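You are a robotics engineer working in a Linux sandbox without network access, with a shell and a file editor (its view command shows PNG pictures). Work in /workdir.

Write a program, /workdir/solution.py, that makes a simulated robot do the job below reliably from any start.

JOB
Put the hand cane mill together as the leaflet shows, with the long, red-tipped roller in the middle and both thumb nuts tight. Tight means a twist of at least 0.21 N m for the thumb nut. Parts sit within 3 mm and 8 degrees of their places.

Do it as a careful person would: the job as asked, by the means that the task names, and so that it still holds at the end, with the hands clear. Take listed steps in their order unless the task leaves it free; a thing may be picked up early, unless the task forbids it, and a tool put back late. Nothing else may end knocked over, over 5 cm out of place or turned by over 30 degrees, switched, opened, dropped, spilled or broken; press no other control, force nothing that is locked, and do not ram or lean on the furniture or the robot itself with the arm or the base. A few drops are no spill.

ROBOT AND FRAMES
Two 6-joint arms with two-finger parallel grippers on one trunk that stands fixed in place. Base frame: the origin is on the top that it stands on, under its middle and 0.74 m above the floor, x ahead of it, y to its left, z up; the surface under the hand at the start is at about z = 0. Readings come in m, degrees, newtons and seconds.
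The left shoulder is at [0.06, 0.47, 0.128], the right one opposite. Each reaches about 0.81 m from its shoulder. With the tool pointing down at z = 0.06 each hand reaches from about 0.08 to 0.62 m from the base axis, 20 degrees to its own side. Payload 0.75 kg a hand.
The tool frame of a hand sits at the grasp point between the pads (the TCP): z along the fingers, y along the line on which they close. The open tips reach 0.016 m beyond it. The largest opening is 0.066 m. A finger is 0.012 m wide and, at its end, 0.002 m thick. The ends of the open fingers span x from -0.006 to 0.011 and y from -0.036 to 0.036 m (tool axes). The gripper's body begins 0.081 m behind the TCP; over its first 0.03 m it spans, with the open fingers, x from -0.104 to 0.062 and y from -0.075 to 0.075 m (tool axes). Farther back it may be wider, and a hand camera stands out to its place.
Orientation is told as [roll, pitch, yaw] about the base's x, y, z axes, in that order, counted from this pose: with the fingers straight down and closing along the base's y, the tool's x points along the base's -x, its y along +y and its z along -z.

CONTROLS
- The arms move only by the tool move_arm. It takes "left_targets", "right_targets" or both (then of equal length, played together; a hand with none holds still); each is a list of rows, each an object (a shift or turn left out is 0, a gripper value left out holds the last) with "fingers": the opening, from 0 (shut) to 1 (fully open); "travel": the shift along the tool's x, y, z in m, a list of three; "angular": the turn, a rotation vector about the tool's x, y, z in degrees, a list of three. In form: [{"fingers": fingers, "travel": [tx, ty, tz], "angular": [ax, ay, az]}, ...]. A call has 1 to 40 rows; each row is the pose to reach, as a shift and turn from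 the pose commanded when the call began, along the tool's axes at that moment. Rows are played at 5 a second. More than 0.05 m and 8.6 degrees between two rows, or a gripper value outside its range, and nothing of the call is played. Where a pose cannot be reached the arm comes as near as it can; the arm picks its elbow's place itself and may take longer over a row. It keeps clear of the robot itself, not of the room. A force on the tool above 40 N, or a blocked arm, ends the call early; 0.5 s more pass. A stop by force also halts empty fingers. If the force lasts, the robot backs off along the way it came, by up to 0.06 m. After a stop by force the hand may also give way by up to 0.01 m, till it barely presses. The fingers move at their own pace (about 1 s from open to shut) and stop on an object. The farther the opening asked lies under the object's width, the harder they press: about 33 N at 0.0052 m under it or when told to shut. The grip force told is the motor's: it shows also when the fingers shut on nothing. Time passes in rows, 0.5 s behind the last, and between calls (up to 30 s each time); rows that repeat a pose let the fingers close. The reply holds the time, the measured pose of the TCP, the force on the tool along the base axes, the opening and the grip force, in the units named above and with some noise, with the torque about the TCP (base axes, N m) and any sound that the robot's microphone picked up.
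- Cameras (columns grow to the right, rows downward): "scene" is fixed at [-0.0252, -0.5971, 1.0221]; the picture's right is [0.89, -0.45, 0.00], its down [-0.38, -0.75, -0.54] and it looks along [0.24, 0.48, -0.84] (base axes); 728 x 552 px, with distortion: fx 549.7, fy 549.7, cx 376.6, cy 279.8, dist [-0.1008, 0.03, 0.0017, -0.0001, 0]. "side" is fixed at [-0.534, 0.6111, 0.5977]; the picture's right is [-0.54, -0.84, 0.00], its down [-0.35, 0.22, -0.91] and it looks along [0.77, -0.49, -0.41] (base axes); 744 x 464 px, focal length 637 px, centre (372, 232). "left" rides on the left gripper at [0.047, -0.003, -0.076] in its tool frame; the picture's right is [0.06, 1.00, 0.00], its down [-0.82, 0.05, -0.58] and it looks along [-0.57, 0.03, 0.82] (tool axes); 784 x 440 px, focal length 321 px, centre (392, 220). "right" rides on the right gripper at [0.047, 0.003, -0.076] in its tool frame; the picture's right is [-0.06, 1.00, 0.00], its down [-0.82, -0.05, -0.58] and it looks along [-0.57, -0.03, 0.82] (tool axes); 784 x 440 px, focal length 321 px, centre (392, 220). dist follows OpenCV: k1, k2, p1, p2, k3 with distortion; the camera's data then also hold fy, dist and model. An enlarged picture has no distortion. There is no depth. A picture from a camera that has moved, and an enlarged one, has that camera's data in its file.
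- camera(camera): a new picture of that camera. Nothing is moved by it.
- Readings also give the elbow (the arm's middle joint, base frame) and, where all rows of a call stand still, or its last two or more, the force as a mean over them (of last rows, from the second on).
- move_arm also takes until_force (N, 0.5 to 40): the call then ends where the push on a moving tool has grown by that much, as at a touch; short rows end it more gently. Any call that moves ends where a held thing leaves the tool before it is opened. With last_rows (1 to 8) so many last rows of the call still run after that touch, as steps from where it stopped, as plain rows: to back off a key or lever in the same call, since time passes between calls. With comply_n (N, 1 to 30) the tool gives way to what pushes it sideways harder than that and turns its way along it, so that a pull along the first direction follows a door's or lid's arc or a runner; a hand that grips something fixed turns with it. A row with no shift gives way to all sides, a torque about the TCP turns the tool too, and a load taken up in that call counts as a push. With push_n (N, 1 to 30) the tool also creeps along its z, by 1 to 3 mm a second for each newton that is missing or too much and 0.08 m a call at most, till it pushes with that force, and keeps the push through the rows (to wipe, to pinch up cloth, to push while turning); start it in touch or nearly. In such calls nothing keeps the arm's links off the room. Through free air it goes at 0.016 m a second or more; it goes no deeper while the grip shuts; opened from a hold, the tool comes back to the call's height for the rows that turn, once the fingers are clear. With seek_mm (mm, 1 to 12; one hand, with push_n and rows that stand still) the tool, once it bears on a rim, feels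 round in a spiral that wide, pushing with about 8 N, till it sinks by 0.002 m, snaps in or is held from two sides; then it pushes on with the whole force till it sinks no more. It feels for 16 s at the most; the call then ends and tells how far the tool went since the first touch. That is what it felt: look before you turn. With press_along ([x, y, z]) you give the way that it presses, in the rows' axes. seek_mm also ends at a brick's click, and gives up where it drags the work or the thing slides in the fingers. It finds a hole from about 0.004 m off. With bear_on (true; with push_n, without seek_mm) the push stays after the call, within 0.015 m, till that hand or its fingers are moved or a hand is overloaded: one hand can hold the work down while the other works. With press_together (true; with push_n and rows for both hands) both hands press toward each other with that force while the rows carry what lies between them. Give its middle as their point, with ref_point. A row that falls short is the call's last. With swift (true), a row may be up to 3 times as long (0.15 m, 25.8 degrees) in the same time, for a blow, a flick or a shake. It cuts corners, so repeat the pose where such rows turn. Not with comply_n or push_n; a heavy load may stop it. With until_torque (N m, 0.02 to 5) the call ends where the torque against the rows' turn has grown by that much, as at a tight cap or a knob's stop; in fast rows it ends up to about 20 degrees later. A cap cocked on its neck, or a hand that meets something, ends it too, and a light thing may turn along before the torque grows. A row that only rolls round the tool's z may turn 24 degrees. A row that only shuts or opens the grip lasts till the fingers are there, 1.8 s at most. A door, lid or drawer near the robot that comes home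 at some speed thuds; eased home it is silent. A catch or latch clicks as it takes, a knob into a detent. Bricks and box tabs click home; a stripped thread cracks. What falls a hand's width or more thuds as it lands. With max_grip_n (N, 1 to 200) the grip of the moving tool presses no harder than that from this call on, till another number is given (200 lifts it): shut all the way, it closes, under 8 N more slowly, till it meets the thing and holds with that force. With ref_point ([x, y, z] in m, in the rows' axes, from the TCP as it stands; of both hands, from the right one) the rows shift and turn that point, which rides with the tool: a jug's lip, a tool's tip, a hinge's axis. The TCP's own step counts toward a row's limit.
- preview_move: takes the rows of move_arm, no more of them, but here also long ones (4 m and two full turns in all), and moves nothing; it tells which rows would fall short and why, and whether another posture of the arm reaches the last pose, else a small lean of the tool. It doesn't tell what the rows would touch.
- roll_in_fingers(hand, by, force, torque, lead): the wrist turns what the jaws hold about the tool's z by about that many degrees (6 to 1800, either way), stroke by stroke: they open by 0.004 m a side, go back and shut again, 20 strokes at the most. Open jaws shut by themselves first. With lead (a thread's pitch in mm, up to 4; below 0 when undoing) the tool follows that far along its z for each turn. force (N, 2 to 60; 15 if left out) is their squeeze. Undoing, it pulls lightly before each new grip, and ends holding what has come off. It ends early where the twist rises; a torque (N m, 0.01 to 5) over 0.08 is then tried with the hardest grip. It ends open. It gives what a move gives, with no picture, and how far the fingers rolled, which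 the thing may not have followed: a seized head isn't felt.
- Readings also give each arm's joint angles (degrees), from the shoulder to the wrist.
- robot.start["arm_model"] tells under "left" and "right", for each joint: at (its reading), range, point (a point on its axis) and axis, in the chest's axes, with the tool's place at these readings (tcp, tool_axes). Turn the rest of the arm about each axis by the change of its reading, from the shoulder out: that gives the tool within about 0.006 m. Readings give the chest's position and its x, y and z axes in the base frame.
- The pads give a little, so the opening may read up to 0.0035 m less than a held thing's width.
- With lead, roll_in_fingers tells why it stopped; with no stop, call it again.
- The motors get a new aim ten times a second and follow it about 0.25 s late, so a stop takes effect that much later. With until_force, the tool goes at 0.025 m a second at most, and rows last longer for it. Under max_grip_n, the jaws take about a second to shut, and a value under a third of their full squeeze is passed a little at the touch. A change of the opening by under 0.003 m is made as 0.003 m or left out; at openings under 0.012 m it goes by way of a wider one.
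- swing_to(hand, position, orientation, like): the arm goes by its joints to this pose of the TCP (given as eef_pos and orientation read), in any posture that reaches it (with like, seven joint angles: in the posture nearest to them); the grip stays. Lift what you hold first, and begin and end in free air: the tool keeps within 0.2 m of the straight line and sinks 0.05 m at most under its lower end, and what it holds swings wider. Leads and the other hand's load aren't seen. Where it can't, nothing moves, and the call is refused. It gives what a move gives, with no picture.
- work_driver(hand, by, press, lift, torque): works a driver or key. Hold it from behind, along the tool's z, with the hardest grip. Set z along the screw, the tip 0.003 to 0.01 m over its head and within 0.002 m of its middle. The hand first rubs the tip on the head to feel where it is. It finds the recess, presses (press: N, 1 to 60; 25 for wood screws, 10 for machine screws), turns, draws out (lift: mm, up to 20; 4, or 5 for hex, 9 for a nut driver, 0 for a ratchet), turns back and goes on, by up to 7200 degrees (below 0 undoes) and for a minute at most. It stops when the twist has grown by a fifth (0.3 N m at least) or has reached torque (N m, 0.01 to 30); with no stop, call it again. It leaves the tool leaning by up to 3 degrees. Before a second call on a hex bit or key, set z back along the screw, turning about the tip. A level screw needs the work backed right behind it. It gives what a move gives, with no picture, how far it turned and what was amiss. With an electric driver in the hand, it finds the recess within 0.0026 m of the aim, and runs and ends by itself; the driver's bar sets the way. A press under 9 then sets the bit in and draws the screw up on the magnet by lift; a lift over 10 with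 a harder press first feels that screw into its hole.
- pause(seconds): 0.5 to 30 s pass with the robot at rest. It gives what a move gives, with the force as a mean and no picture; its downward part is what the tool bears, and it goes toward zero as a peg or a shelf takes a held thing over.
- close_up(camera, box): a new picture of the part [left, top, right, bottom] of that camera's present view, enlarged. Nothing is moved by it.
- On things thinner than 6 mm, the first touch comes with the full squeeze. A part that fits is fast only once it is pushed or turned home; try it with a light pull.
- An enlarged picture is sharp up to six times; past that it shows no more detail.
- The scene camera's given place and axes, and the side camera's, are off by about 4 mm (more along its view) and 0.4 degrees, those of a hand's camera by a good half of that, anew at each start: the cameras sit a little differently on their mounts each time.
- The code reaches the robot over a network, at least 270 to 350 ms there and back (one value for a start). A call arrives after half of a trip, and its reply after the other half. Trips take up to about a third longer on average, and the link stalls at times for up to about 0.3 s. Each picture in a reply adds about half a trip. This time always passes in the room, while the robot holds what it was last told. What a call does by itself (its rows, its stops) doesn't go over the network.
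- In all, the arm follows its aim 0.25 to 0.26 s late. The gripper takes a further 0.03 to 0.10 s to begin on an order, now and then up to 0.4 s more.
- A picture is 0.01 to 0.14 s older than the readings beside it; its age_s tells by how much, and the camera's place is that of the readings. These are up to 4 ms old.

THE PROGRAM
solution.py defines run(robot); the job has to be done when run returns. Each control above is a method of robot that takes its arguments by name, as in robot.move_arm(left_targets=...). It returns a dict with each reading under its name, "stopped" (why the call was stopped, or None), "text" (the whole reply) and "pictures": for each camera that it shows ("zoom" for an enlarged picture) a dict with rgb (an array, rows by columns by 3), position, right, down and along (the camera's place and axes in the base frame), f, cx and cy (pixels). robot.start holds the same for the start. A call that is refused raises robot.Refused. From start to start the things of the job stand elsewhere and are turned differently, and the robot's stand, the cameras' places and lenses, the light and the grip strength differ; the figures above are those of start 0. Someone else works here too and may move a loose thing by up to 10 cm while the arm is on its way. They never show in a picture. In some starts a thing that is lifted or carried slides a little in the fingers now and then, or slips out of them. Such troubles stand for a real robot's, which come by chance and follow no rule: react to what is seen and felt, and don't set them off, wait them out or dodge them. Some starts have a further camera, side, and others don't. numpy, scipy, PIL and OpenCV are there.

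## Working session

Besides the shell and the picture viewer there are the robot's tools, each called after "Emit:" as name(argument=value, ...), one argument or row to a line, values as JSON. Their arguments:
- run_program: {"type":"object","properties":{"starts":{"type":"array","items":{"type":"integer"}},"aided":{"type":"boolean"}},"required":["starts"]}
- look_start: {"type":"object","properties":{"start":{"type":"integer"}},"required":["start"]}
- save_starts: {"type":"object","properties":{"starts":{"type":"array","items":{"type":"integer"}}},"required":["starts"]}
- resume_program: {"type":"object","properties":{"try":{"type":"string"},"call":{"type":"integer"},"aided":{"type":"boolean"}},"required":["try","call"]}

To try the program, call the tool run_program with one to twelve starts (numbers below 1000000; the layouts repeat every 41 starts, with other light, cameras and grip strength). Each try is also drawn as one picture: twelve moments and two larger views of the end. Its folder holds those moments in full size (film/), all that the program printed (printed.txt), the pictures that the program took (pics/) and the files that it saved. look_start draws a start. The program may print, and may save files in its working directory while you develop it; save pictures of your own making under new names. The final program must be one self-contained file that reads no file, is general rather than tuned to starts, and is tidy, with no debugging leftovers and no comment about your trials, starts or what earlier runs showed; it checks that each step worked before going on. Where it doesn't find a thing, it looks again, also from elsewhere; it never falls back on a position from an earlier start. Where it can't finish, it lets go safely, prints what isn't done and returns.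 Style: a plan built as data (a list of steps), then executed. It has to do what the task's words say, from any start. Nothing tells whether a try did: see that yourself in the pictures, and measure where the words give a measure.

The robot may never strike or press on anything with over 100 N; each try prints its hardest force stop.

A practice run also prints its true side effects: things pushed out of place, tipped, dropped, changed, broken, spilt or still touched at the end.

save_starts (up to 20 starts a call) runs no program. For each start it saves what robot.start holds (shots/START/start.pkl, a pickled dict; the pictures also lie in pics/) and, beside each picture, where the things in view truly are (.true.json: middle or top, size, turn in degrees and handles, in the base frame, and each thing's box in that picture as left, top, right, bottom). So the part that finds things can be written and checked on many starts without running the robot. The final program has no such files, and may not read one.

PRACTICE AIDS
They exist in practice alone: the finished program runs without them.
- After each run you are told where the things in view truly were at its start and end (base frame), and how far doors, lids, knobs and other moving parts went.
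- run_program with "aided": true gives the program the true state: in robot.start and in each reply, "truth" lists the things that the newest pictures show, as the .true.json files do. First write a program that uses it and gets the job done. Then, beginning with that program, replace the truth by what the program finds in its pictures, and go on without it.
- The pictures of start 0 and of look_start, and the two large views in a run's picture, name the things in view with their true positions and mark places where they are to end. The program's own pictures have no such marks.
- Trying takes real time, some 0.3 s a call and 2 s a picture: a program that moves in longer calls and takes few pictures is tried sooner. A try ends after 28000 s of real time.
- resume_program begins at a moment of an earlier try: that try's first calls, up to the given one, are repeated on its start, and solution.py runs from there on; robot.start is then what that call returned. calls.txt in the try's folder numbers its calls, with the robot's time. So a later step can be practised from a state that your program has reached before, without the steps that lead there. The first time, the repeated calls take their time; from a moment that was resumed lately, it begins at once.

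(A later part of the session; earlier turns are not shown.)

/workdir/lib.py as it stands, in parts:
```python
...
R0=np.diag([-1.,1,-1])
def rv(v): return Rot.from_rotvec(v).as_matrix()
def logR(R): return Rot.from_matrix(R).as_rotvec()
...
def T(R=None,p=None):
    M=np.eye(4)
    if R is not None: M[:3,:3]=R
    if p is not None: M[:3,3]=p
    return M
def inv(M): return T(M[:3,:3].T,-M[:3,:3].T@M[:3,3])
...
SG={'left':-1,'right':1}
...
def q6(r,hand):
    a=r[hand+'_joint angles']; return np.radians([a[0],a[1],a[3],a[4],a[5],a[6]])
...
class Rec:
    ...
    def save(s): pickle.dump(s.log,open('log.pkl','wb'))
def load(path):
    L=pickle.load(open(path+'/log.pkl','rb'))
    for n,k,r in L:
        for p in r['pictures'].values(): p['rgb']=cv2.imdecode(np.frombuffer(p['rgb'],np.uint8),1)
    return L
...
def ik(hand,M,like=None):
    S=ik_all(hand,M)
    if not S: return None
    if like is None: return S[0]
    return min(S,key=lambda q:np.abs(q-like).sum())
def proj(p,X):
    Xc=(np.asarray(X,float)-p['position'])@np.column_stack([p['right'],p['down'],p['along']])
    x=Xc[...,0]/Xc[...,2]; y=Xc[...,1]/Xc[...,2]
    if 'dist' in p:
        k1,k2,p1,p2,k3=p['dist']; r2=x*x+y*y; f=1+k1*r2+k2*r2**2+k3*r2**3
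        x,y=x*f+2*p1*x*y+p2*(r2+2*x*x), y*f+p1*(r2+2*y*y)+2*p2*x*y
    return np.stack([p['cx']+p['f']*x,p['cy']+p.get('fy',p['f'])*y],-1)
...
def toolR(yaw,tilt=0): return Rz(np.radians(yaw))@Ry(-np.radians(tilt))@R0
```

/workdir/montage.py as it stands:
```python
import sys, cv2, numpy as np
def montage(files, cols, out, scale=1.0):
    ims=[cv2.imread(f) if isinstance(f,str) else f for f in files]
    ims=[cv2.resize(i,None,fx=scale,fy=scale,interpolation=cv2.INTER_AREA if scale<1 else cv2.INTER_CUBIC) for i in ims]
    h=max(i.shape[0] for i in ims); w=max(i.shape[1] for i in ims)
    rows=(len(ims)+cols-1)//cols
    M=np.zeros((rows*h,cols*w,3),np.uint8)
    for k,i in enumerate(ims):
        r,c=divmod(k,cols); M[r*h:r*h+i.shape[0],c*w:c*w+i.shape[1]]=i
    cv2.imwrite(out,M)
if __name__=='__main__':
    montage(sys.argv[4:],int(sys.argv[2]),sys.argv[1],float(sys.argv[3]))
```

View /workdir/tmp/m.png

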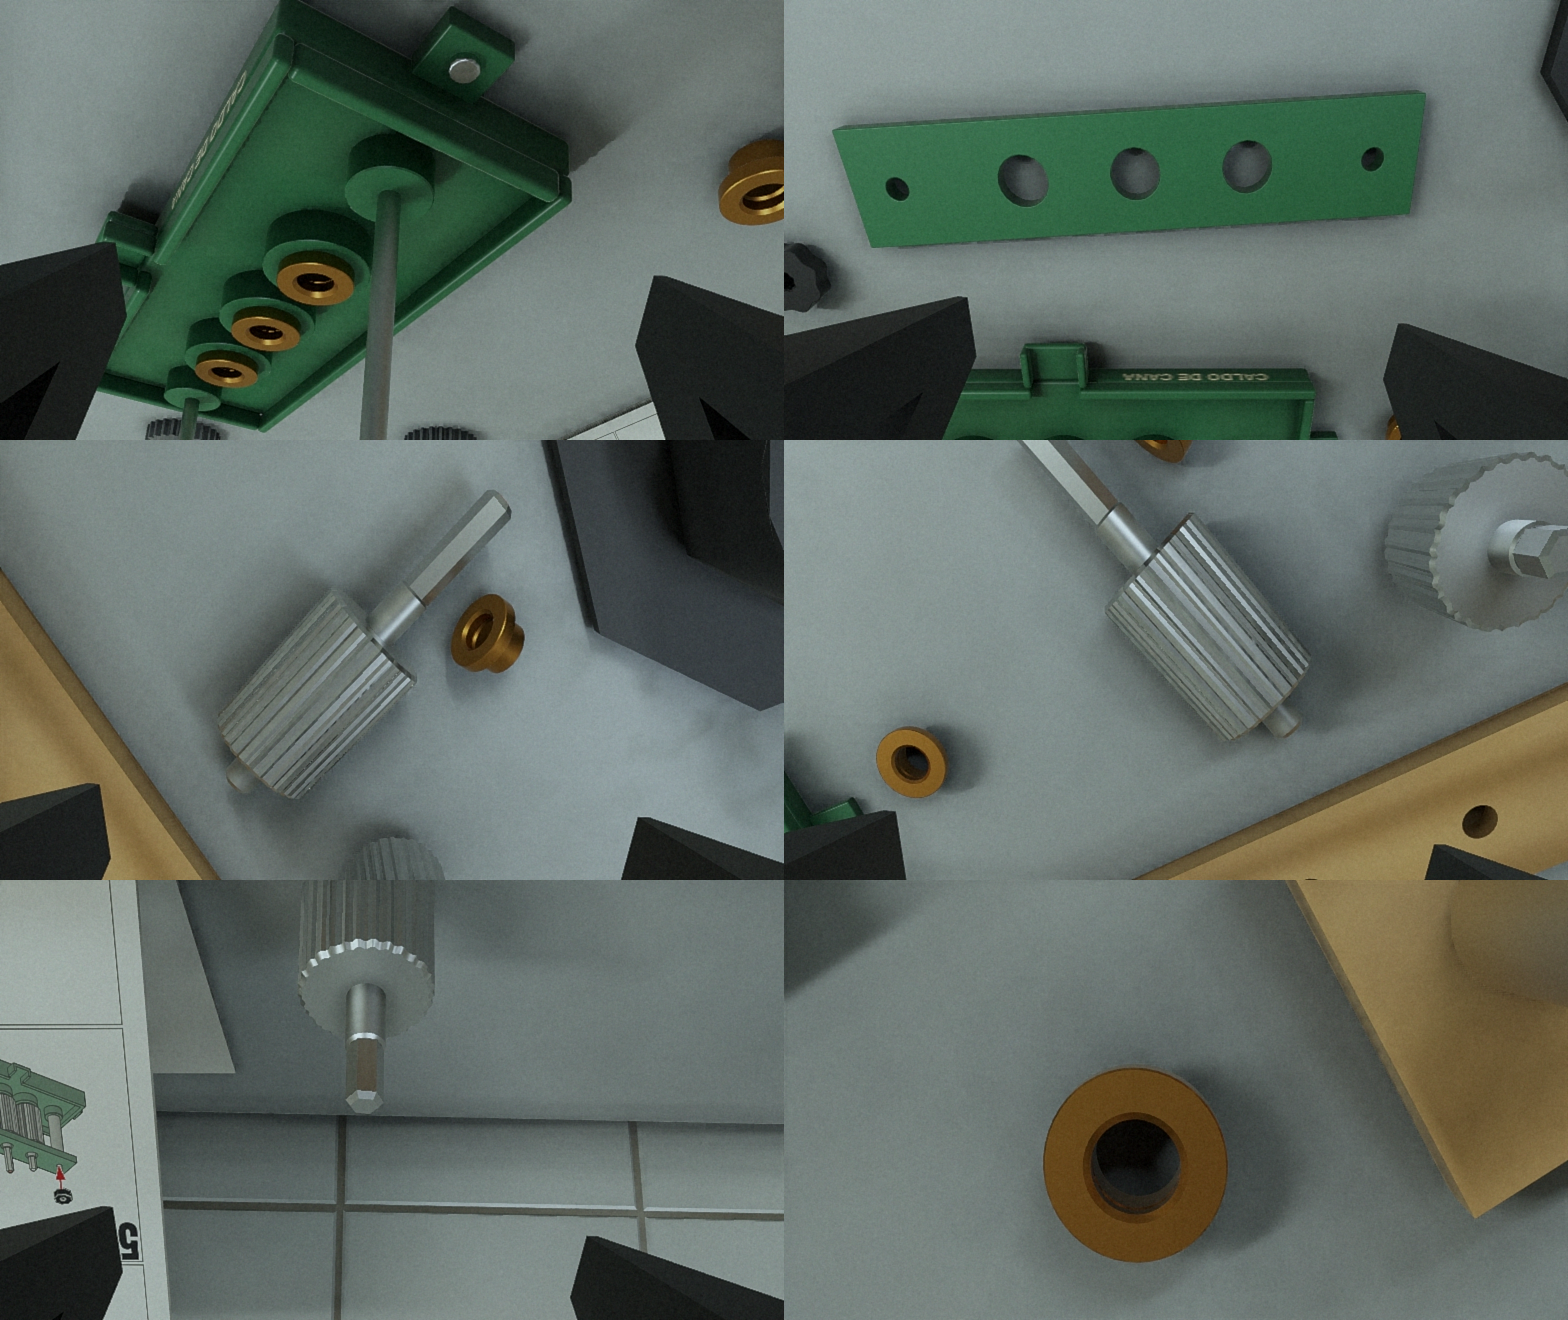

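View /workdir/tmp/m2.png

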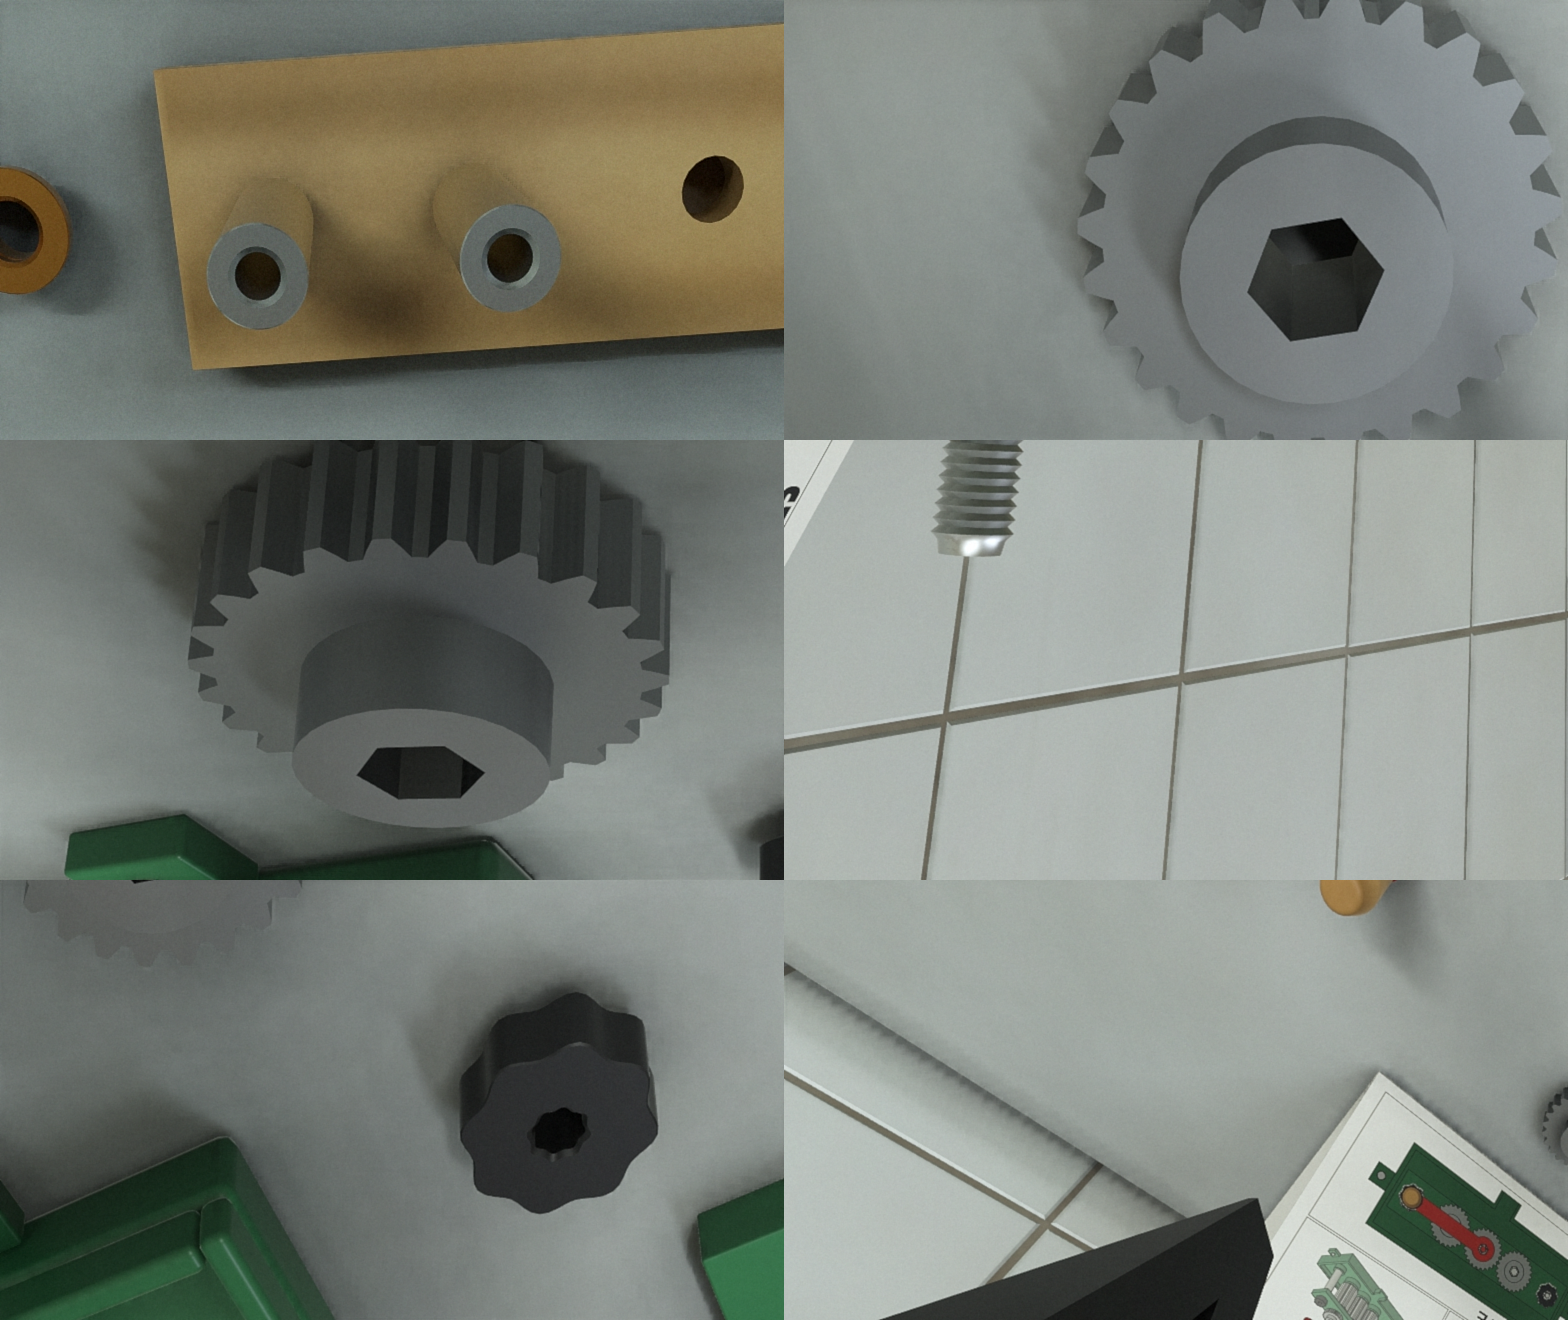

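```bash
cd /workdir; cat > t1.py <<'E'
from lib import *
from montage import montage
np.set_printoptions(suppress=True,linewidth=200,precision=3)
L=load('runs/007_start2'); th=L[0][2]['truth']; ims=[]; last=None
for i,(n,k,r) in enumerate(L):
    if 'left_eef_pos' in r: last=r
    if n=='camera':
        h=k['camera']; p=r['pictures'][h]; im=p['rgb'][...,::-1].copy()
        for t in th:
            u=proj(p,t['centre'])
            if np.abs(u).max()<2000 and (np.array(t['centre'])-p['position'])@p['along']>0: cv2.drawMarker(im,(int(u[0]),int(u[1])),(255,0,255),0,14,2)
        print(i,h,last[h+'_eef_pos'],last[h+'_orientation'],last[h+'_joint angles'],p['age_s']); ims.append(im)
montage([ims[j] for j in (0,1,6,8,10,12,13,14)],2,'tmp/m.png',0.8)
E
python3 t1.py; cat runs/007_start2/printed.txt
```

```text
4 left [0.2353, 0.1741, 0.2495] [0.8, 0.4, 0.0] [59.4, -2.2, 0.0, 88.5, 0.0, 94.6, 59.4] 0.034
7 left [0.2702, 0.2224, 0.2454] [-0.3, 1.8, -59.8] [49.7, -5.3, 0.0, 92.9, 0.0, 94.3, -10.2] 0.035
11 left [0.2706, 0.1711, 0.1603] [0.0, 0.1, 0.0] [54.8, 2.6, 0.0, 99.9, 0.1, 77.6, 54.7] 0.024
17 left [0.2362, 0.3771, 0.168] [-0.4, -34.3, -59.9] [-2.4, -46.2, 0.0, 144.9, 32.8, 67.8, -71.5] 0.023
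22 left [0.1202, 0.2004, 0.2367] [-0.2, 0.7, -1.6] [76.8, -15.7, 0.0, 105.1, 0.8, 90.6, 75.2] 0.028
27 left [0.2567, 0.4435, 0.2795] [1.6, 1.3, 65.4] [6.9, -28.2, 0.0, 107.0, 0.8, 103.1, 72.4] 0.044
32 left [0.2772, 0.4763, 0.2878] [-1.4, 1.4, -24.3] [-2.2, -24.4, 0.0, 102.5, 0.6, 103.8, -26.4] 0.024
37 left [0.4338, 0.4076, 0.2488] [-0.6, -43.9, -1.2] [13.7, -21.7, 0.0, 118.6, -12.4, 40.5, 18.5] 0.048
42 left [0.423, 0.3153, 0.1589] [-1.0, 2.5, -31.2] [22.8, 9.6, 0.0, 91.0, 0.6, 82.0, -8.6] 0.024
47 left [0.4074, 0.397, 0.2888] [-0.3, 2.9, -1.7] [11.5, 2.3, 0.0, 75.6, 0.8, 105.0, 9.9] 0.024
51 left [0.1741, 0.58, 0.3902] [-0.5, 1.2, 28.5] [-44.1, -27.4, 0.0, 83.3, 0.2, 125.4, -15.5] 0.022
54 right [0.2252, -0.0477, 0.0748] [0.0, 0.5, 59.8] [68.6, 23.5, 0.0, 87.0, 0.1, 70.1, 8.7] 0.032
59 right [0.2059, -0.085, 0.0609] [0.1, -40.1, 59.7] [73.5, 2.5, 0.0, 132.2, -55.5, 10.6, 65.6] 0.031
64 right [0.2173, -0.0229, 0.097] [1.8, -33.6, 58.9] [73.2, 9.1, 0.0, 111.3, -13.5, 27.2, 23.9] 0.034
69 right [0.1792, -0.0944, 0.218] [1.3, -32.7, 58.8] [76.6, -12.6, 0.0, 111.7, -10.8, 49.7, 22.1] 0.046
74 right [0.3701, -0.0894, 0.2848] [-6.0, -16.3, 43.4] [54.5, 18.3, 0.0, 56.1, -9.0, 90.8, 10.6] 0.039
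79 right [0.3316, -0.1341, 0.2404] [-9.6, -58.0, 49.2] [59.3, -14.6, 0.0, 121.8, -49.6, 24.1, 52.6] 0.041
```

View /workdir/tmp/m.png

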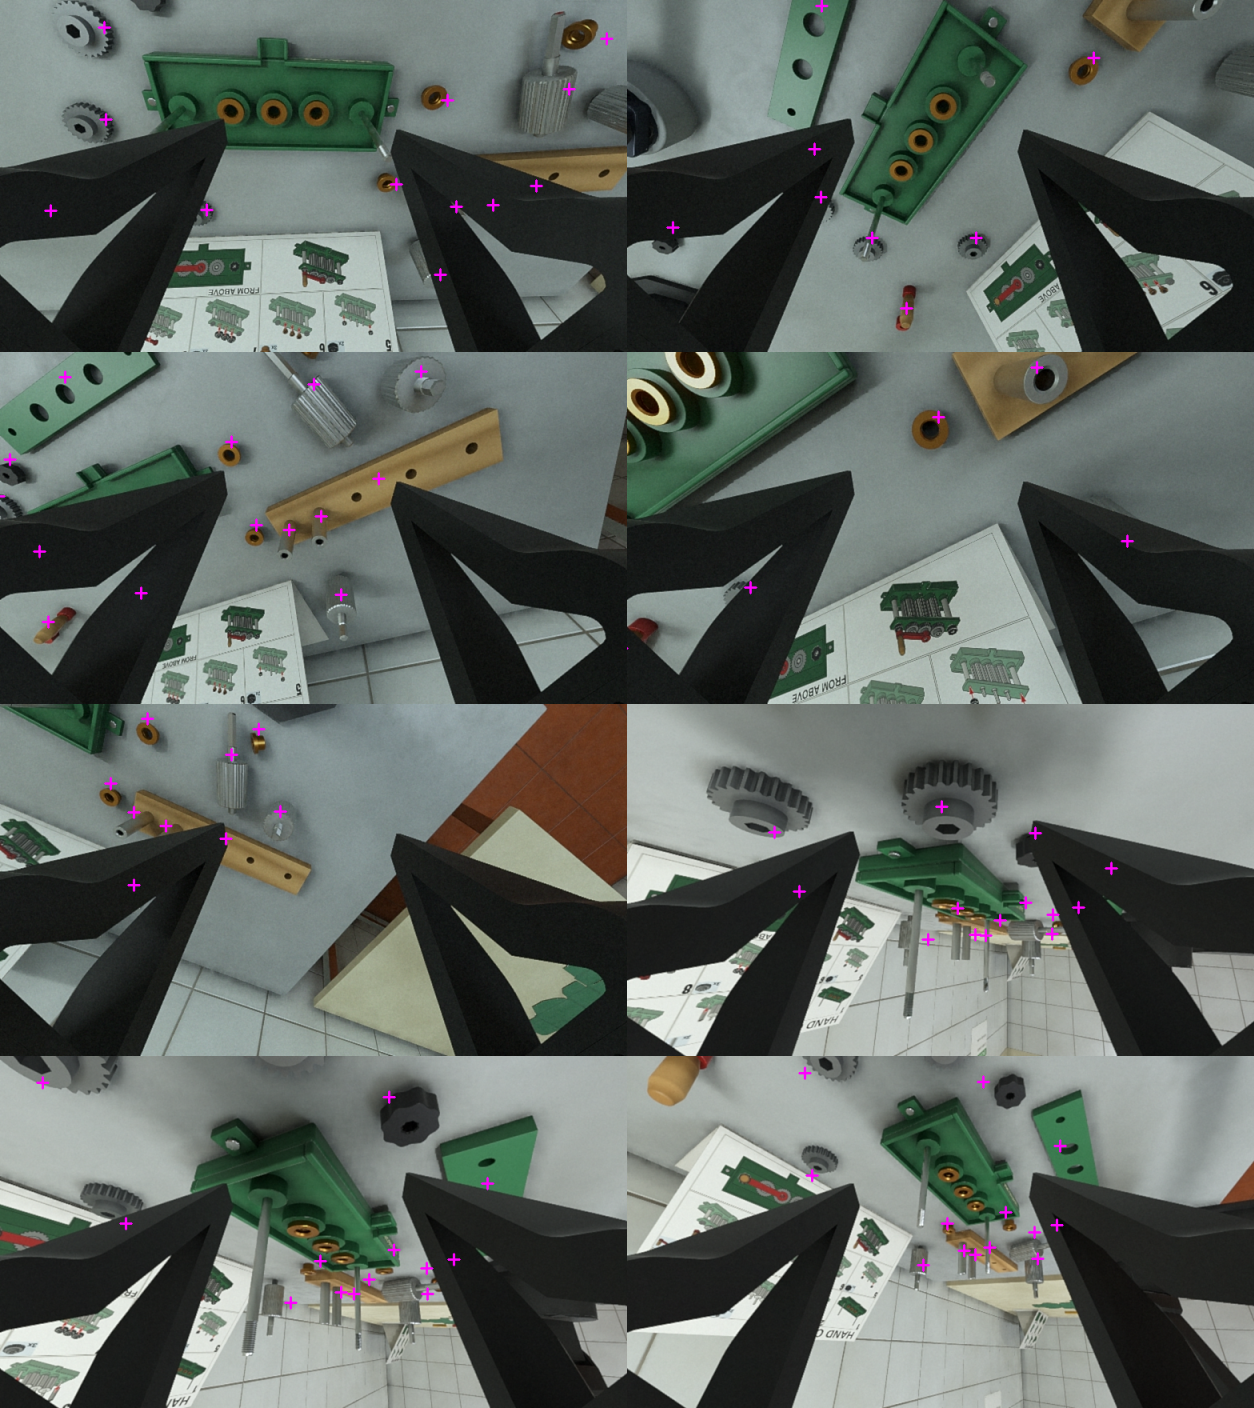

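```bash
cd /workdir; cat > t1.py <<'E'
from lib import *
np.set_printoptions(suppress=True,linewidth=200,precision=2)
L=load('runs/007_start2'); C={}
for i,(n,k,r) in enumerate(L):
    if n=='swing_to': C[k['hand']]=T(R0,k['position'])
    if n=='move_arm':
        h=list(k)[0].split('_')[0]; row=k[h+'_targets'][-1]; C[h]=C[h]@T(rv(np.radians(row['angular'])),row['travel'])
        ex=[l for l in r['text'].split('\n') if not l.startswith(('left_','right_','chest','t:')) and 'joints allow' not in l]
        q=q6(r,h)
        print(i,h,len(k[h+'_targets']),r['t'],np.degrees(q).round(),np.degrees(q-ik(h,C[h],q)),ex)
E
python3 t1.py | sed -n '7,16p;31,45p'
```

```text
16 left 3 20.7 [ -2. -46. 145.  33.  68. -72.] [ 0.25 -0.03 -0.3  -0.77  0.69  0.7 ] []
19 left 3 23.3 [ -2. -46. 133.  31.  78. -64.] [ 0.35  0.85  0.93 -0.16 -0.65  0.1 ] []
20 left 12 26.7 [ 77. -16. 105.   1.  90.  75.] [-2.22 -1.2   1.85  0.9  -0.75 -3.82] ["left hand out of reach, approached as far as the arm can: row 12 (row 12: the arm would meet the robot's body; short by 0.007 m and 2.0 degrees)"]
21 left 4 27.9 [ 77. -16. 105.   1.  91.  75.] [ -2.02  -4.12 -15.39   0.8   19.51  -3.62] ["left hand out of reach, approached as far as the arm can: row 1 (row 1: the arm would meet the robot's body; short by 0.025 m and 0.0 degrees)"]
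24 left 4 30.6 [ 77. -12.  82.   1. 110.  75.] [ -2.22   2.1  -20.85   0.8   18.75  -3.62] []
25 left 11 33.8 [  8. -25.  94.   1. 113.  73.] [ -0.98   8.39 -24.38   0.9   17.59  -2.68] []
26 left 2 35.0 [  7. -28. 107.   1. 103.  72.] [ -1.98   5.08 -21.79   0.8   18.61  -3.48] []
29 left 2 37.4 [  7. -26.  94.   1. 112.  72.] [ -2.08   7.19 -23.38   0.8   16.99  -3.58] []
30 left 12 40.7 [ -2. -23.  92.   1. 112. -26.] [ -0.6    7.05 -23.76   0.7   18.01  -1.6 ] []
31 left 2 41.9 [ -2. -24. 102.   1. 104. -26.] [ -0.6    5.73 -22.1    0.6   18.27  -1.8 ] []
57 right 6 78.7 [ 73. -11. 110. -12.  44.  19.] [-0.62  2.29 -0.66  1.14  0.44 -1.07] []
58 right 7 81.0 [ 74.   2. 132. -56.  11.  66.] [-0.22 -0.42 -0.21  2.72  0.27 -2.8 ] []
61 right 7 84.3 [ 74. -12. 113. -13.  43.  20.] [-0.12  1.49  1.44 -0.56 -0.66  0.43] []
62 right 8 85.6 [ 77. -14. 112. -11.  51.  22.] [-18.99  13.19  -1.39 -10.7  -42.61 -13.89] ["right hand out of reach, approached as far as the arm can: row 2 (row 2: the arm would meet the robot's body; short by 0.024 m and 4.0 degrees)"]
63 right 6 87.7 [ 73.   9. 111. -14.  27.  24.] [-22.39  27.54 -28.83 -13.5  -31.1  -11.69] []
66 right 6 90.8 [ 77. -12. 112. -11.  50.  22.] [-18.99  14.49  -1.99 -10.9  -43.81 -13.39] ["right hand out of reach, approached as far as the arm can: row 6 (row 6: the arm would meet the robot's body; short by 0.007 m and 0.0 degrees)"]
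67 right 9 91.8 [ 77. -12. 112. -11.  50.  22.] [ -7.11  -8.76   8.39  14.95   8.8  -15.18] ["right hand out of reach, approached as far as the arm can: row 1 (row 1: the arm would meet the robot's body; short by 0.033 m and 5.0 degrees)"]
68 right 7 92.9 [ 77. -13. 112. -11.  50.  22.] [ -7.11 -25.52 -10.8   72.14  33.05 -77.79] ["right hand out of reach, approached as far as the arm can: row 1 (row 1: the arm would meet the robot's body; short by 0.029 m and 3.0 degrees)"]
71 right 7 96.4 [74. -0. 61. -7. 87. 13.] [ -9.71   3.44 -42.51  18.85  45.9  -24.08] []
72 right 12 98.3 [ 57.  28.  16. -11. 121.   7.] [ 22.85   3.86 -38.67 -11.1   18.7   -4.65] ['right hand out of reach, approached as far as the arm can: row 5 (row 5: the arm is stretched; short by 0.019 m and 3.0 degrees)']
73 right 4 100.0 [54. 18. 56. -9. 91. 11.] [ 20.45  -4.95 -19.86  -9.    10.01  -1.45] []
76 right 4 102.8 [ 57.  29.  15. -11. 121.   7.] [ 22.55   4.66 -39.47 -11.1   19.2   -4.75] ['right hand out of reach, approached as far as the arm can: row 4 (row 4: joint 5 at its end (1 is at the shoulder); short by 0.003 m and 0.0 degrees)']
77 right 6 105.1 [ 65. -22. 103. -31.  50.  31.] [ 23.01  -7.93  -9.1  -12.83   4.63   1.79] []
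78 right 5 106.9 [ 59. -15. 122. -50.  24.  53.] [ 16.91 -11.85  -9.1   -5.39   5.37  -5.95] []
```

```bash
cd /workdir
cat > solution.py <<'E'
import sys; sys.path.insert(0,'/workdir')
from lib import *
def run(robot):
    R=robot; C={}
    for h,y in (('left',0.3),('right',-0.47)):
        C[h]=T(R0,[0.35,y,0.2]); R.swing_to(hand=h,position=list(C[h][:3,3]),orientation=[0,0,0])
    h='left'; out=[]
    for z,yaw in ((0.015,0),(0.015,-90),(0.015,90),(0.12,0),(0.12,-90),(0.22,0),(0.22,-90)):
        print('z',z,'yaw',yaw)
        for y in (0.35,0.3,0.25,0.2,0.15,0.1,0.05,0,-0.05,-0.1):
            A=T(toolR(yaw),[0.3,max(y,0.05),z]); B=T(toolR(yaw),[0.2,y,z]); P=[A,B]+[T(toolR(yaw),[x,y,z]) for x in np.arange(0.19,-0.1,-0.01)]
            rows=[]
            for G in P:
                D=inv(C[h])@G; rows.append({'travel':[float(x) for x in D[:3,3]],'angular':[float(x) for x in np.degrees(logR(D[:3,:3]))]})
            t=R.preview_move(left_targets=rows)['text']
            import re
            m=re.search(r'\(row (\d+): ([^;]*)',t)
            print('  y',y, (round(P[int(m.group(1))-1][0,3],2),m.group(2)[-12:]) if m else t[:60],end=';')
            out.append(t)
        print()
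    print(out[3]); print(out[25])
E
```

```text
(no output)
```

Emit:
run_program(
  starts=[2],
  aided=true,
)

```text
start 2: the program ran to its end; ended at 29 s after 72 calls; force stops 0; side effects: none; picture: runs/008_start2/film.png
truly, at the start (base frame, m): bronze bush middle [0.415, 0.315, 0.009], turned 77.0 degrees; short roller middle [0.561, 0.412, 0.064], turned -6.0 degrees; gear middle [0.227, -0.045, 0.011], turned 73.0 degrees; bronze bush middle [0.283, 0.347, 0.009], turned -38.0 degrees; long roller middle [0.257, 0.477, 0.024], turned -67.0 degrees; gear middle [0.331, -0.084, 0.011], turned 78.0 degrees; bronze bush middle [0.205, 0.496, 0.012], turned -131.0 degrees; short roller middle [0.282, 0.582, 0.064], turned -14.0 degrees; gear middle [0.481, 0.017, 0.011], turned -116.0 degrees; spacer tube middle [0.406, 0.432, 0.062], turned -85.0 degrees; spacer tube middle [0.411, 0.382, 0.062], turned -85.0 degrees; bridge plate middle [0.143, 0.193, 0.006], turned -86.0 degrees; crank middle [0.469, -0.199, 0.037], turned 112.0 degrees; thumb nut middle [0.192, 0.029, 0.009], turned -5.0 degrees; thumb nut middle [0.041, -0.25, 0.009], turned -81.0 degrees; draining block middle [0.399, 0.522, 0.02], turned -85.0 degrees
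truly, at the end (base frame, m): bronze bush middle [0.415, 0.315, 0.009], turned 77.0 degrees; short roller middle [0.561, 0.412, 0.064], turned -6.0 degrees; gear middle [0.227, -0.045, 0.011], turned 73.0 degrees; bronze bush middle [0.283, 0.347, 0.009], turned -38.0 degrees; long roller middle [0.257, 0.477, 0.024], turned -67.0 degrees; gear middle [0.331, -0.084, 0.011], turned 78.0 degrees; bronze bush middle [0.205, 0.496, 0.012], turned -131.0 degrees; short roller middle [0.282, 0.582, 0.064], turned -14.0 degrees; gear middle [0.481, 0.017, 0.011], turned -116.0 degrees; spacer tube middle [0.406, 0.432, 0.062], turned -85.0 degrees; spacer tube middle [0.411, 0.382, 0.062], turned -85.0 degrees; bridge plate middle [0.143, 0.193, 0.006], turned -86.0 degrees; crank middle [0.469, -0.199, 0.037], turned 112.0 degrees; thumb nut middle [0.192, 0.029, 0.009], turned -5.0 degrees; thumb nut middle [0.041, -0.25, 0.009], turned -81.0 degrees; draining block middle [0.399, 0.522, 0.02], turned -85.0 degrees
(0.14), "robot's body");  y 0.05 (np.float64(0.15), "robot's body");  y 0 (np.float64(0.16), "robot's body");  y -0.05 (np.float64(0.17), "robot's body");  y -0.1 (np.float64(0.19), "robot's body");
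z 0.12 yaw 0
  y 0.35 (np.float64(0.08), "robot's body");  y 0.3 (np.float64(0.09), "robot's body");  y 0.25 (np.float64(0.1), "robot's body");  y 0.2 (np.float64(0.12), "robot's body");  y 0.15 (np.float64(0.13), "robot's body");  y 0.1 (np.float64(0.14), "robot's body");  y 0.05 (np.float64(0.15), "robot's body");  y 0 (np.float64(0.16), "robot's body");  y -0.05 (np.float64(0.17), "robot's body");  y -0.1 (np.float64(0.2), 'is stretched');
z 0.12 yaw -90
  y 0.35 (np.float64(0.08), "robot's body");  y 0.3 (np.float64(0.09), "robot's body");  y 0.25 (np.float64(0.1), "robot's body");  y 0.2 (np.float64(0.12), "robot's body");  y 0.15 (np.float64(0.13), "robot's body");  y 0.1 (np.float64(0.14), "robot's body");  y 0.05 (np.float64(0.15), "robot's body");  y 0 (np.float64(0.16), "robot's body");  y -0.05 (np.float64(0.17), "robot's body");  y -0.1 (np.float64(0.2), 'is stretched');
z 0.22 yaw 0
  y 0.35 (np.float64(0.08), "robot's body");  y 0.3 (np.float64(0.09), "robot's body");  y 0.25 (np.float64(0.1), "robot's body");  y 0.2 (np.float64(0.12), "robot's body");  y 0.15 (np.float64(0.13), "robot's body");  y 0.1 (np.float64(0.14), "robot's body");  y 0.05 (np.float64(0.15), "robot's body");  y 0 (np.float64(0.16), "robot's body");  y -0.05 (np.float64(0.2), 'is stretched');  y -0.1 (np.float64(0.2), 'is stretched');
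z 0.22 yaw -90
  y 0.35 (np.float64(0.08), "robot's body");  y 0.3 (np.float64(0.09), "robot's body");  y 0.25 (np.float64(0.1), "robot's body");  y 0.2 (np.float64(0.12), "robot's body");  y 0.15 (np.float64(0.13), "robot's body");  y 0.1 (np.float64(0.14), "robot's body");  y 0.05 (np.float64(0.15), "robot's body");  y 0 (np.float64(0.16), "robot's body");  y -0.05 (np.float64(0.2), 'is stretched');  y -0.1 (np.float64(0.2), 'is stretched');
left hand would fall short: row 10, 11, 12, 13, 14, 15, 16, 17, 18, 19, 20, 21, 22, 23, 24, 25, 26, 27, 28, 29, 30, 31, 32 (row 10: the arm would meet the robot's body; short by 0.004 m and 0.0 degrees; no clear posture reaches the last pose from here)
left hand would fall short: row 8, 9, 10, 11, 12, 13, 14, 15, 16, 17, 18, 19, 20, 21, 22, 23, 24, 25, 26, 27, 28, 29, 30, 31, 32 (row 8: the arm would meet the robot's body; short by 0.006 m and 0.0 degrees; no clear posture reaches the last pose from here)
```

```bash
cd /workdir; cat > solution.py <<'E'
import sys; sys.path.insert(0,'/workdir')
from lib import *
import re
def run(robot):
    R=robot; C={}
    for h,y in (('left',0.4),('right',-0.4)):
        C[h]=T(R0,[0.35,y,0.25]); R.swing_to(hand=h,position=list(C[h][:3,3]),orientation=[0,0,0])
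    def prev(h,P):
        rows=[]
        for G in P:
            D=inv(C[h])@G; rows.append({'travel':[float(x) for x in D[:3,3]],'angular':[float(x) for x in np.degrees(logR(D[:3,:3]))]})
        return R.preview_move(**{h+'_targets':rows})['text']
    for h in ('left','right'):
        s=SG[h]
        def at(a,r,z,tilt=0): return T(toolR(s*a,tilt),[0.06+r*np.cos(np.radians(a)),-s*0.47+s*r*np.sin(np.radians(a)),z])
        for r,z in ((0.15,0.02),(0.25,0.02),(0.35,0.02),(0.25,0.25),(0.5,0.25)):
            for A in ([30,50]+list(range(64,100)),[0,-30,-50]+list(range(-60,-170,-3))):
                t=prev(h,[at(a,r,z) for a in A]); m=re.search(r'\(row (\d+): ([^;]*)',t)
                print(h,r,z,(A[int(m.group(1))-1],m.group(2)[-12:]) if m else t[:60],end=' | ')
            print()
        for a in (80,85,90,95,100,110,120):
            print(a,prev(h,[at(a,0.25,0.02)])[30:])
E
```

```text
(no output)
```

Emit:
run_program(
  starts=[26],
  aided=true,
)

```text
start 26: the program ran to its end; ended at 16 s after 36 calls; force stops 0; side effects: none; picture: runs/009_start26/film.png
truly, at the start (base frame, m): bronze bush middle [0.109, 0.167, 0.009], turned 14.0 degrees; short roller middle [0.218, 0.297, 0.064], turned -122.0 degrees; gear middle [0.368, -0.209, 0.011], turned -94.0 degrees; bronze bush middle [0.114, 0.063, 0.009], turned -75.0 degrees; long roller middle [0.175, 0.172, 0.075], turned 4.0 degrees; gear middle [0.281, -0.327, 0.011], turned 96.0 degrees; bronze bush middle [0.204, 0.412, 0.009], turned 143.0 degrees; short roller middle [0.252, 0.438, 0.024], turned 93.0 degrees; gear middle [0.082, -0.091, 0.011], turned -26.0 degrees; spacer tube middle [0.406, 0.201, 0.062], turned -86.0 degrees; spacer tube middle [0.41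, 0.151, 0.062], turned -86.0 degrees; bridge plate middle [0.407, -0.032, 0.006], turned -105.0 degrees; crank middle [0.407, -0.356, 0.037], turned 162.0 degrees; thumb nut middle [0.229, -0.186, 0.009], turned 173.0 degrees; thumb nut middle [0.013, -0.09, 0.009], turned 98.0 degrees; draining block middle [0.399, 0.291, 0.02], turned -86.0 degrees
truly, at the end (base frame, m): bronze bush middle [0.109, 0.167, 0.009], turned 14.0 degrees; short roller middle [0.218, 0.297, 0.064], turned -122.0 degrees; gear middle [0.368, -0.209, 0.011], turned -94.0 degrees; bronze bush middle [0.114, 0.063, 0.009], turned -75.0 degrees; long roller middle [0.175, 0.172, 0.075], turned 4.0 degrees; gear middle [0.281, -0.327, 0.011], turned 96.0 degrees; bronze bush middle [0.204, 0.412, 0.009], turned 143.0 degrees; short roller middle [0.252, 0.438, 0.024], turned 93.0 degrees; gear middle [0.082, -0.091, 0.011], turned -26.0 degrees; spacer tube middle [0.406, 0.201, 0.062], turned -86.0 degrees; spacer tube middle [0.41, 0.151, 0.062], turned -86.0 degrees; bridge plate middle [0.407, -0.032, 0.006], turned -105.0 degrees; crank middle [0.407, -0.356, 0.037], turned 162.0 degrees; thumb nut middle [0.229, -0.186, 0.009], turned 173.0 degrees; thumb nut middle [0.013, -0.09, 0.009], turned 98.0 degrees; draining block middle [0.399, 0.291, 0.02], turned -86.0 degrees
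rm would meet the robot's body; short by 0.073 m and 16.0 degrees; no clear posture reaches the last pose from here; it does with the tool turned by [0.0, 30.0, 0.0] degrees about the base axes)
95 w 1 (row 1: the arm would meet the robot's body; short by 0.098 m and 22.0 degrees; no clear posture reaches the last pose from here; it does with the tool turned by [3.0, 30.0, 0.0] degrees about the base axes)
100 w 1 (row 1: the arm would meet the robot's body; short by 0.12 m and 27.0 degrees; no clear posture reaches the last pose from here)
110 w 1 (row 1: the arm would meet the robot's body; short by 0.161 m and 38.0 degrees; no clear posture reaches the last pose from here)
120 w 1 (row 1: the arm would meet the robot's body; short by 0.195 m and 47.0 degrees; no clear posture reaches the last pose from here)
right 0.15 0.02 (78, "robot's body") | right 0.15 0.02 (-69, "robot's body") | 
right 0.25 0.02 (78, "robot's body") | right 0.25 0.02 (-69, "robot's body") | 
right 0.35 0.02 (78, "robot's body") | right 0.35 0.02 (-69, "robot's body") | 
right 0.25 0.25 (78, "robot's body") | right 0.25 0.25 (-69, "robot's body") | 
right 0.5 0.25 (78, "robot's body") | right 0.5 0.25 (-69, "robot's body") | 
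80 ow 1 (row 1: the arm would meet the robot's body; short by 0.02 m and 4.0 degrees; no clear posture reaches the last pose from here; it does with the tool turned by [-9.0, 12.0, 0.0] degrees about the base axes)
85 ow 1 (row 1: the arm would meet the robot's body; short by 0.047 m and 10.0 degrees; no clear posture reaches the last pose from here; it does with the tool turned by [1.0, 15.0, 0.0] degrees about the base axes)
90 ow 1 (row 1: the arm would meet the robot's body; short by 0.074 m and 16.0 degrees; no clear posture reaches the last pose from here; it does with the tool turned by [0.0, 30.0, 0.0] degrees about the base axes)
95 ow 1 (row 1: the arm would meet the robot's body; short by 0.098 m and 22.0 degrees; no clear posture reaches the last pose from here; it does with the tool turned by [-3.0, 30.0, 0.0] degrees about the base axes)
100 ow 1 (row 1: the arm would meet the robot's body; short by 0.12 m and 27.0 degrees; no clear posture reaches the last pose from here)
110 ow 1 (row 1: the arm would meet the robot's body; short by 0.16 m and 38.0 degrees; no clear posture reaches the last pose from here)
120 ow 1 (row 1: the arm would meet the robot's body; short by 0.195 m and 47.0 degrees; no clear posture reaches the last pose from here)
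```

```bash
cd /workdir; head -14 runs/009_start26/printed.txt
```

```text
left 0.15 0.02 (78, "robot's body") | left 0.15 0.02 (-69, "robot's body") | 
left 0.25 0.02 (78, "robot's body") | left 0.25 0.02 (-69, "robot's body") | 
left 0.35 0.02 (78, "robot's body") | left 0.35 0.02 (-69, "robot's body") | 
left 0.25 0.25 (78, "robot's body") | left 0.25 0.25 (-69, "robot's body") | 
left 0.5 0.25 (78, "robot's body") | left 0.5 0.25 (-66, "robot's body") | 
80 w 1 (row 1: the arm would meet the robot's body; short by 0.02 m and 4.0 degrees; no clear posture reaches the last pose from here; it does with the tool turned by [-3.0, 15.0, 0.0] degrees about the base axes)
85 w 1 (row 1: the arm would meet the robot's body; short by 0.047 m and 10.0 degrees; no clear posture reaches the last pose from here; it does with the tool turned by [-1.0, 15.0, 0.0] degrees about the base axes)
90 w 1 (row 1: the arm would meet the robot's body; short by 0.073 m and 16.0 degrees; no clear posture reaches the last pose from here; it does with the tool turned by [0.0, 30.0, 0.0] degrees about the base axes)
95 w 1 (row 1: the arm would meet the robot's body; short by 0.098 m and 22.0 degrees; no clear posture reaches the last pose from here; it does with the tool turned by [3.0, 30.0, 0.0] degrees about the base axes)
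100 w 1 (row 1: the arm would meet the robot's body; short by 0.12 m and 27.0 degrees; no clear posture reaches the last pose from here)
110 w 1 (row 1: the arm would meet the robot's body; short by 0.161 m and 38.0 degrees; no clear posture reaches the last pose from here)
120 w 1 (row 1: the arm would meet the robot's body; short by 0.195 m and 47.0 degrees; no clear posture reaches the last pose from here)
right 0.15 0.02 (78, "robot's body") | right 0.15 0.02 (-69, "robot's body") | 
right 0.25 0.02 (78, "robot's body") | right 0.25 0.02 (-69, "robot's body") | 
```

```bash
cd /workdir
cat > solution.py <<'E'
import sys; sys.path.insert(0,'/workdir')
from lib import *
def run(robot):
    R=Rec(robot)
    R.swing_to(hand='right',position=[0.3,-0.7,0.3],orientation=[0,0,0])
    for cam in ('side','scene'):
        p=robot.start['pictures'][cam]; H,W=p['rgb'].shape[:2]
        for X,z in (([0.31,0.17,0.06],4),([0.31,0.09,0.06],6),([0.31,0.17,0.03],6),([0.31,0.25,0.06],6),([0.561,0.412,0.064],6),([0.257,0.477,0.024],6),([0.469,-0.199,0.03],5),([0.192,0.029,0.009],6),([0.143,0.193,0.006],4),([0.40,0.50,0.04],4)):
            u=proj(p,X); w=W/z/2; hh=H/z/2; x=np.clip(u[0],w,W-w); y=np.clip(u[1],hh,H-hh)
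            R.close_up(camera=cam,box=[x-w,y-hh,x+w,y+hh])
    R.save()
E
```

```text
(no output)
```

Emit:
run_program(
  starts=[2],
  aided=true,
)

```text
start 2: the program ran to its end; ended at 13 s after 21 calls; force stops 0; side effects: none; picture: runs/010_start2/film.png
truly, at the start (base frame, m): bronze bush middle [0.415, 0.315, 0.009], turned 77.0 degrees; short roller middle [0.561, 0.412, 0.064], turned -6.0 degrees; gear middle [0.227, -0.045, 0.011], turned 73.0 degrees; bronze bush middle [0.283, 0.347, 0.009], turned -38.0 degrees; long roller middle [0.257, 0.477, 0.024], turned -67.0 degrees; gear middle [0.331, -0.084, 0.011], turned 78.0 degrees; bronze bush middle [0.205, 0.496, 0.012], turned -131.0 degrees; short roller middle [0.282, 0.582, 0.064], turned -14.0 degrees; gear middle [0.481, 0.017, 0.011], turned -116.0 degrees; spacer tube middle [0.406, 0.432, 0.062], turned -85.0 degrees; spacer tube middle [0.411, 0.382, 0.062], turned -85.0 degrees; bridge plate middle [0.143, 0.193, 0.006], turned -86.0 degrees; crank middle [0.469, -0.199, 0.037], turned 112.0 degrees; thumb nut middle [0.192, 0.029, 0.009], turned -5.0 degrees; thumb nut middle [0.041, -0.25, 0.009], turned -81.0 degrees; draining block middle [0.399, 0.522, 0.02], turned -85.0 degrees
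truly, at the end (base frame, m): bronze bush middle [0.415, 0.315, 0.009], turned 77.0 degrees; short roller middle [0.561, 0.412, 0.064], turned -6.0 degrees; gear middle [0.227, -0.045, 0.011], turned 73.0 degrees; bronze bush middle [0.283, 0.347, 0.009], turned -38.0 degrees; long roller middle [0.257, 0.477, 0.024], turned -67.0 degrees; gear middle [0.331, -0.084, 0.011], turned 78.0 degrees; bronze bush middle [0.205, 0.496, 0.012], turned -131.0 degrees; short roller middle [0.282, 0.582, 0.064], turned -14.0 degrees; gear middle [0.481, 0.017, 0.011], turned -116.0 degrees; spacer tube middle [0.406, 0.432, 0.062], turned -85.0 degrees; spacer tube middle [0.411, 0.382, 0.062], turned -85.0 degrees; bridge plate middle [0.143, 0.193, 0.006], turned -86.0 degrees; crank middle [0.469, -0.199, 0.037], turned 112.0 degrees; thumb nut middle [0.192, 0.029, 0.009], turned -5.0 degrees; thumb nut middle [0.041, -0.25, 0.009], turned -81.0 degrees; draining block middle [0.399, 0.522, 0.02], turned -85.0 degrees
```

```bash
cd /workdir; ls runs/010_start2/pics/*.png | xargs -n1 basename | tr '\n' ' '; python3 montage.py tmp/m.png 2 1 runs/010_start2/pics/00{1,2,5,6,7,8}_zoom.png
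```

```text
000_left.png 000_right.png 000_scene.png 000_side.png 002_zoom.png 003_zoom.png 004_zoom.png 005_zoom.png 006_zoom.png 007_zoom.png 009_zoom.png 010_zoom.png 011_zoom.png 012_zoom.png 013_zoom.png 014_zoom.png 015_zoom.png 016_zoom.png 017_zoom.png 018_zoom.png 020_zoom.png 021_zoom.png 022_zoom.png 023_zoom.png [ WARN:0@0.008] global loadsave.cpp:275 findDecoder imread_('runs/010_start2/pics/001_zoom.png'): can't open/read file: check file path/integrity
[ WARN:0@0.052] global loadsave.cpp:275 findDecoder imread_('runs/010_start2/pics/008_zoom.png'): can't open/read file: check file path/integrity
Traceback (most recent call last):
  File "/workdir/montage.py", line 12, in <module>
    montage(sys.argv[4:],int(sys.argv[2]),sys.argv[1],float(sys.argv[3]))
    ~~~~~~~^^^^^^^^^^^^^^^^^^^^^^^^^^^^^^^^^^^^^^^^^^^^^^^^^^^^^^^^^^^^^^
  File "/workdir/montage.py", line 4, in montage
    ims=[cv2.resize(i,None,fx=scale,fy=scale,interpolation=cv2.INTER_AREA if scale<1 else cv2.INTER_CUBIC) for i in ims]
         ~~~~~~~~~~^^^^^^^^^^^^^^^^^^^^^^^^^^^^^^^^^^^^^^^^^^^^^^^^^^^^^^^^^^^^^^^^^^^^^^^^^^^^^^^^^^^^^^^
cv2.error: OpenCV(4.12.0) /io/opencv/modules/imgproc/src/resize.cpp:4208: error: (-215:Assertion failed) !ssize.empty() in function 'resize'
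```

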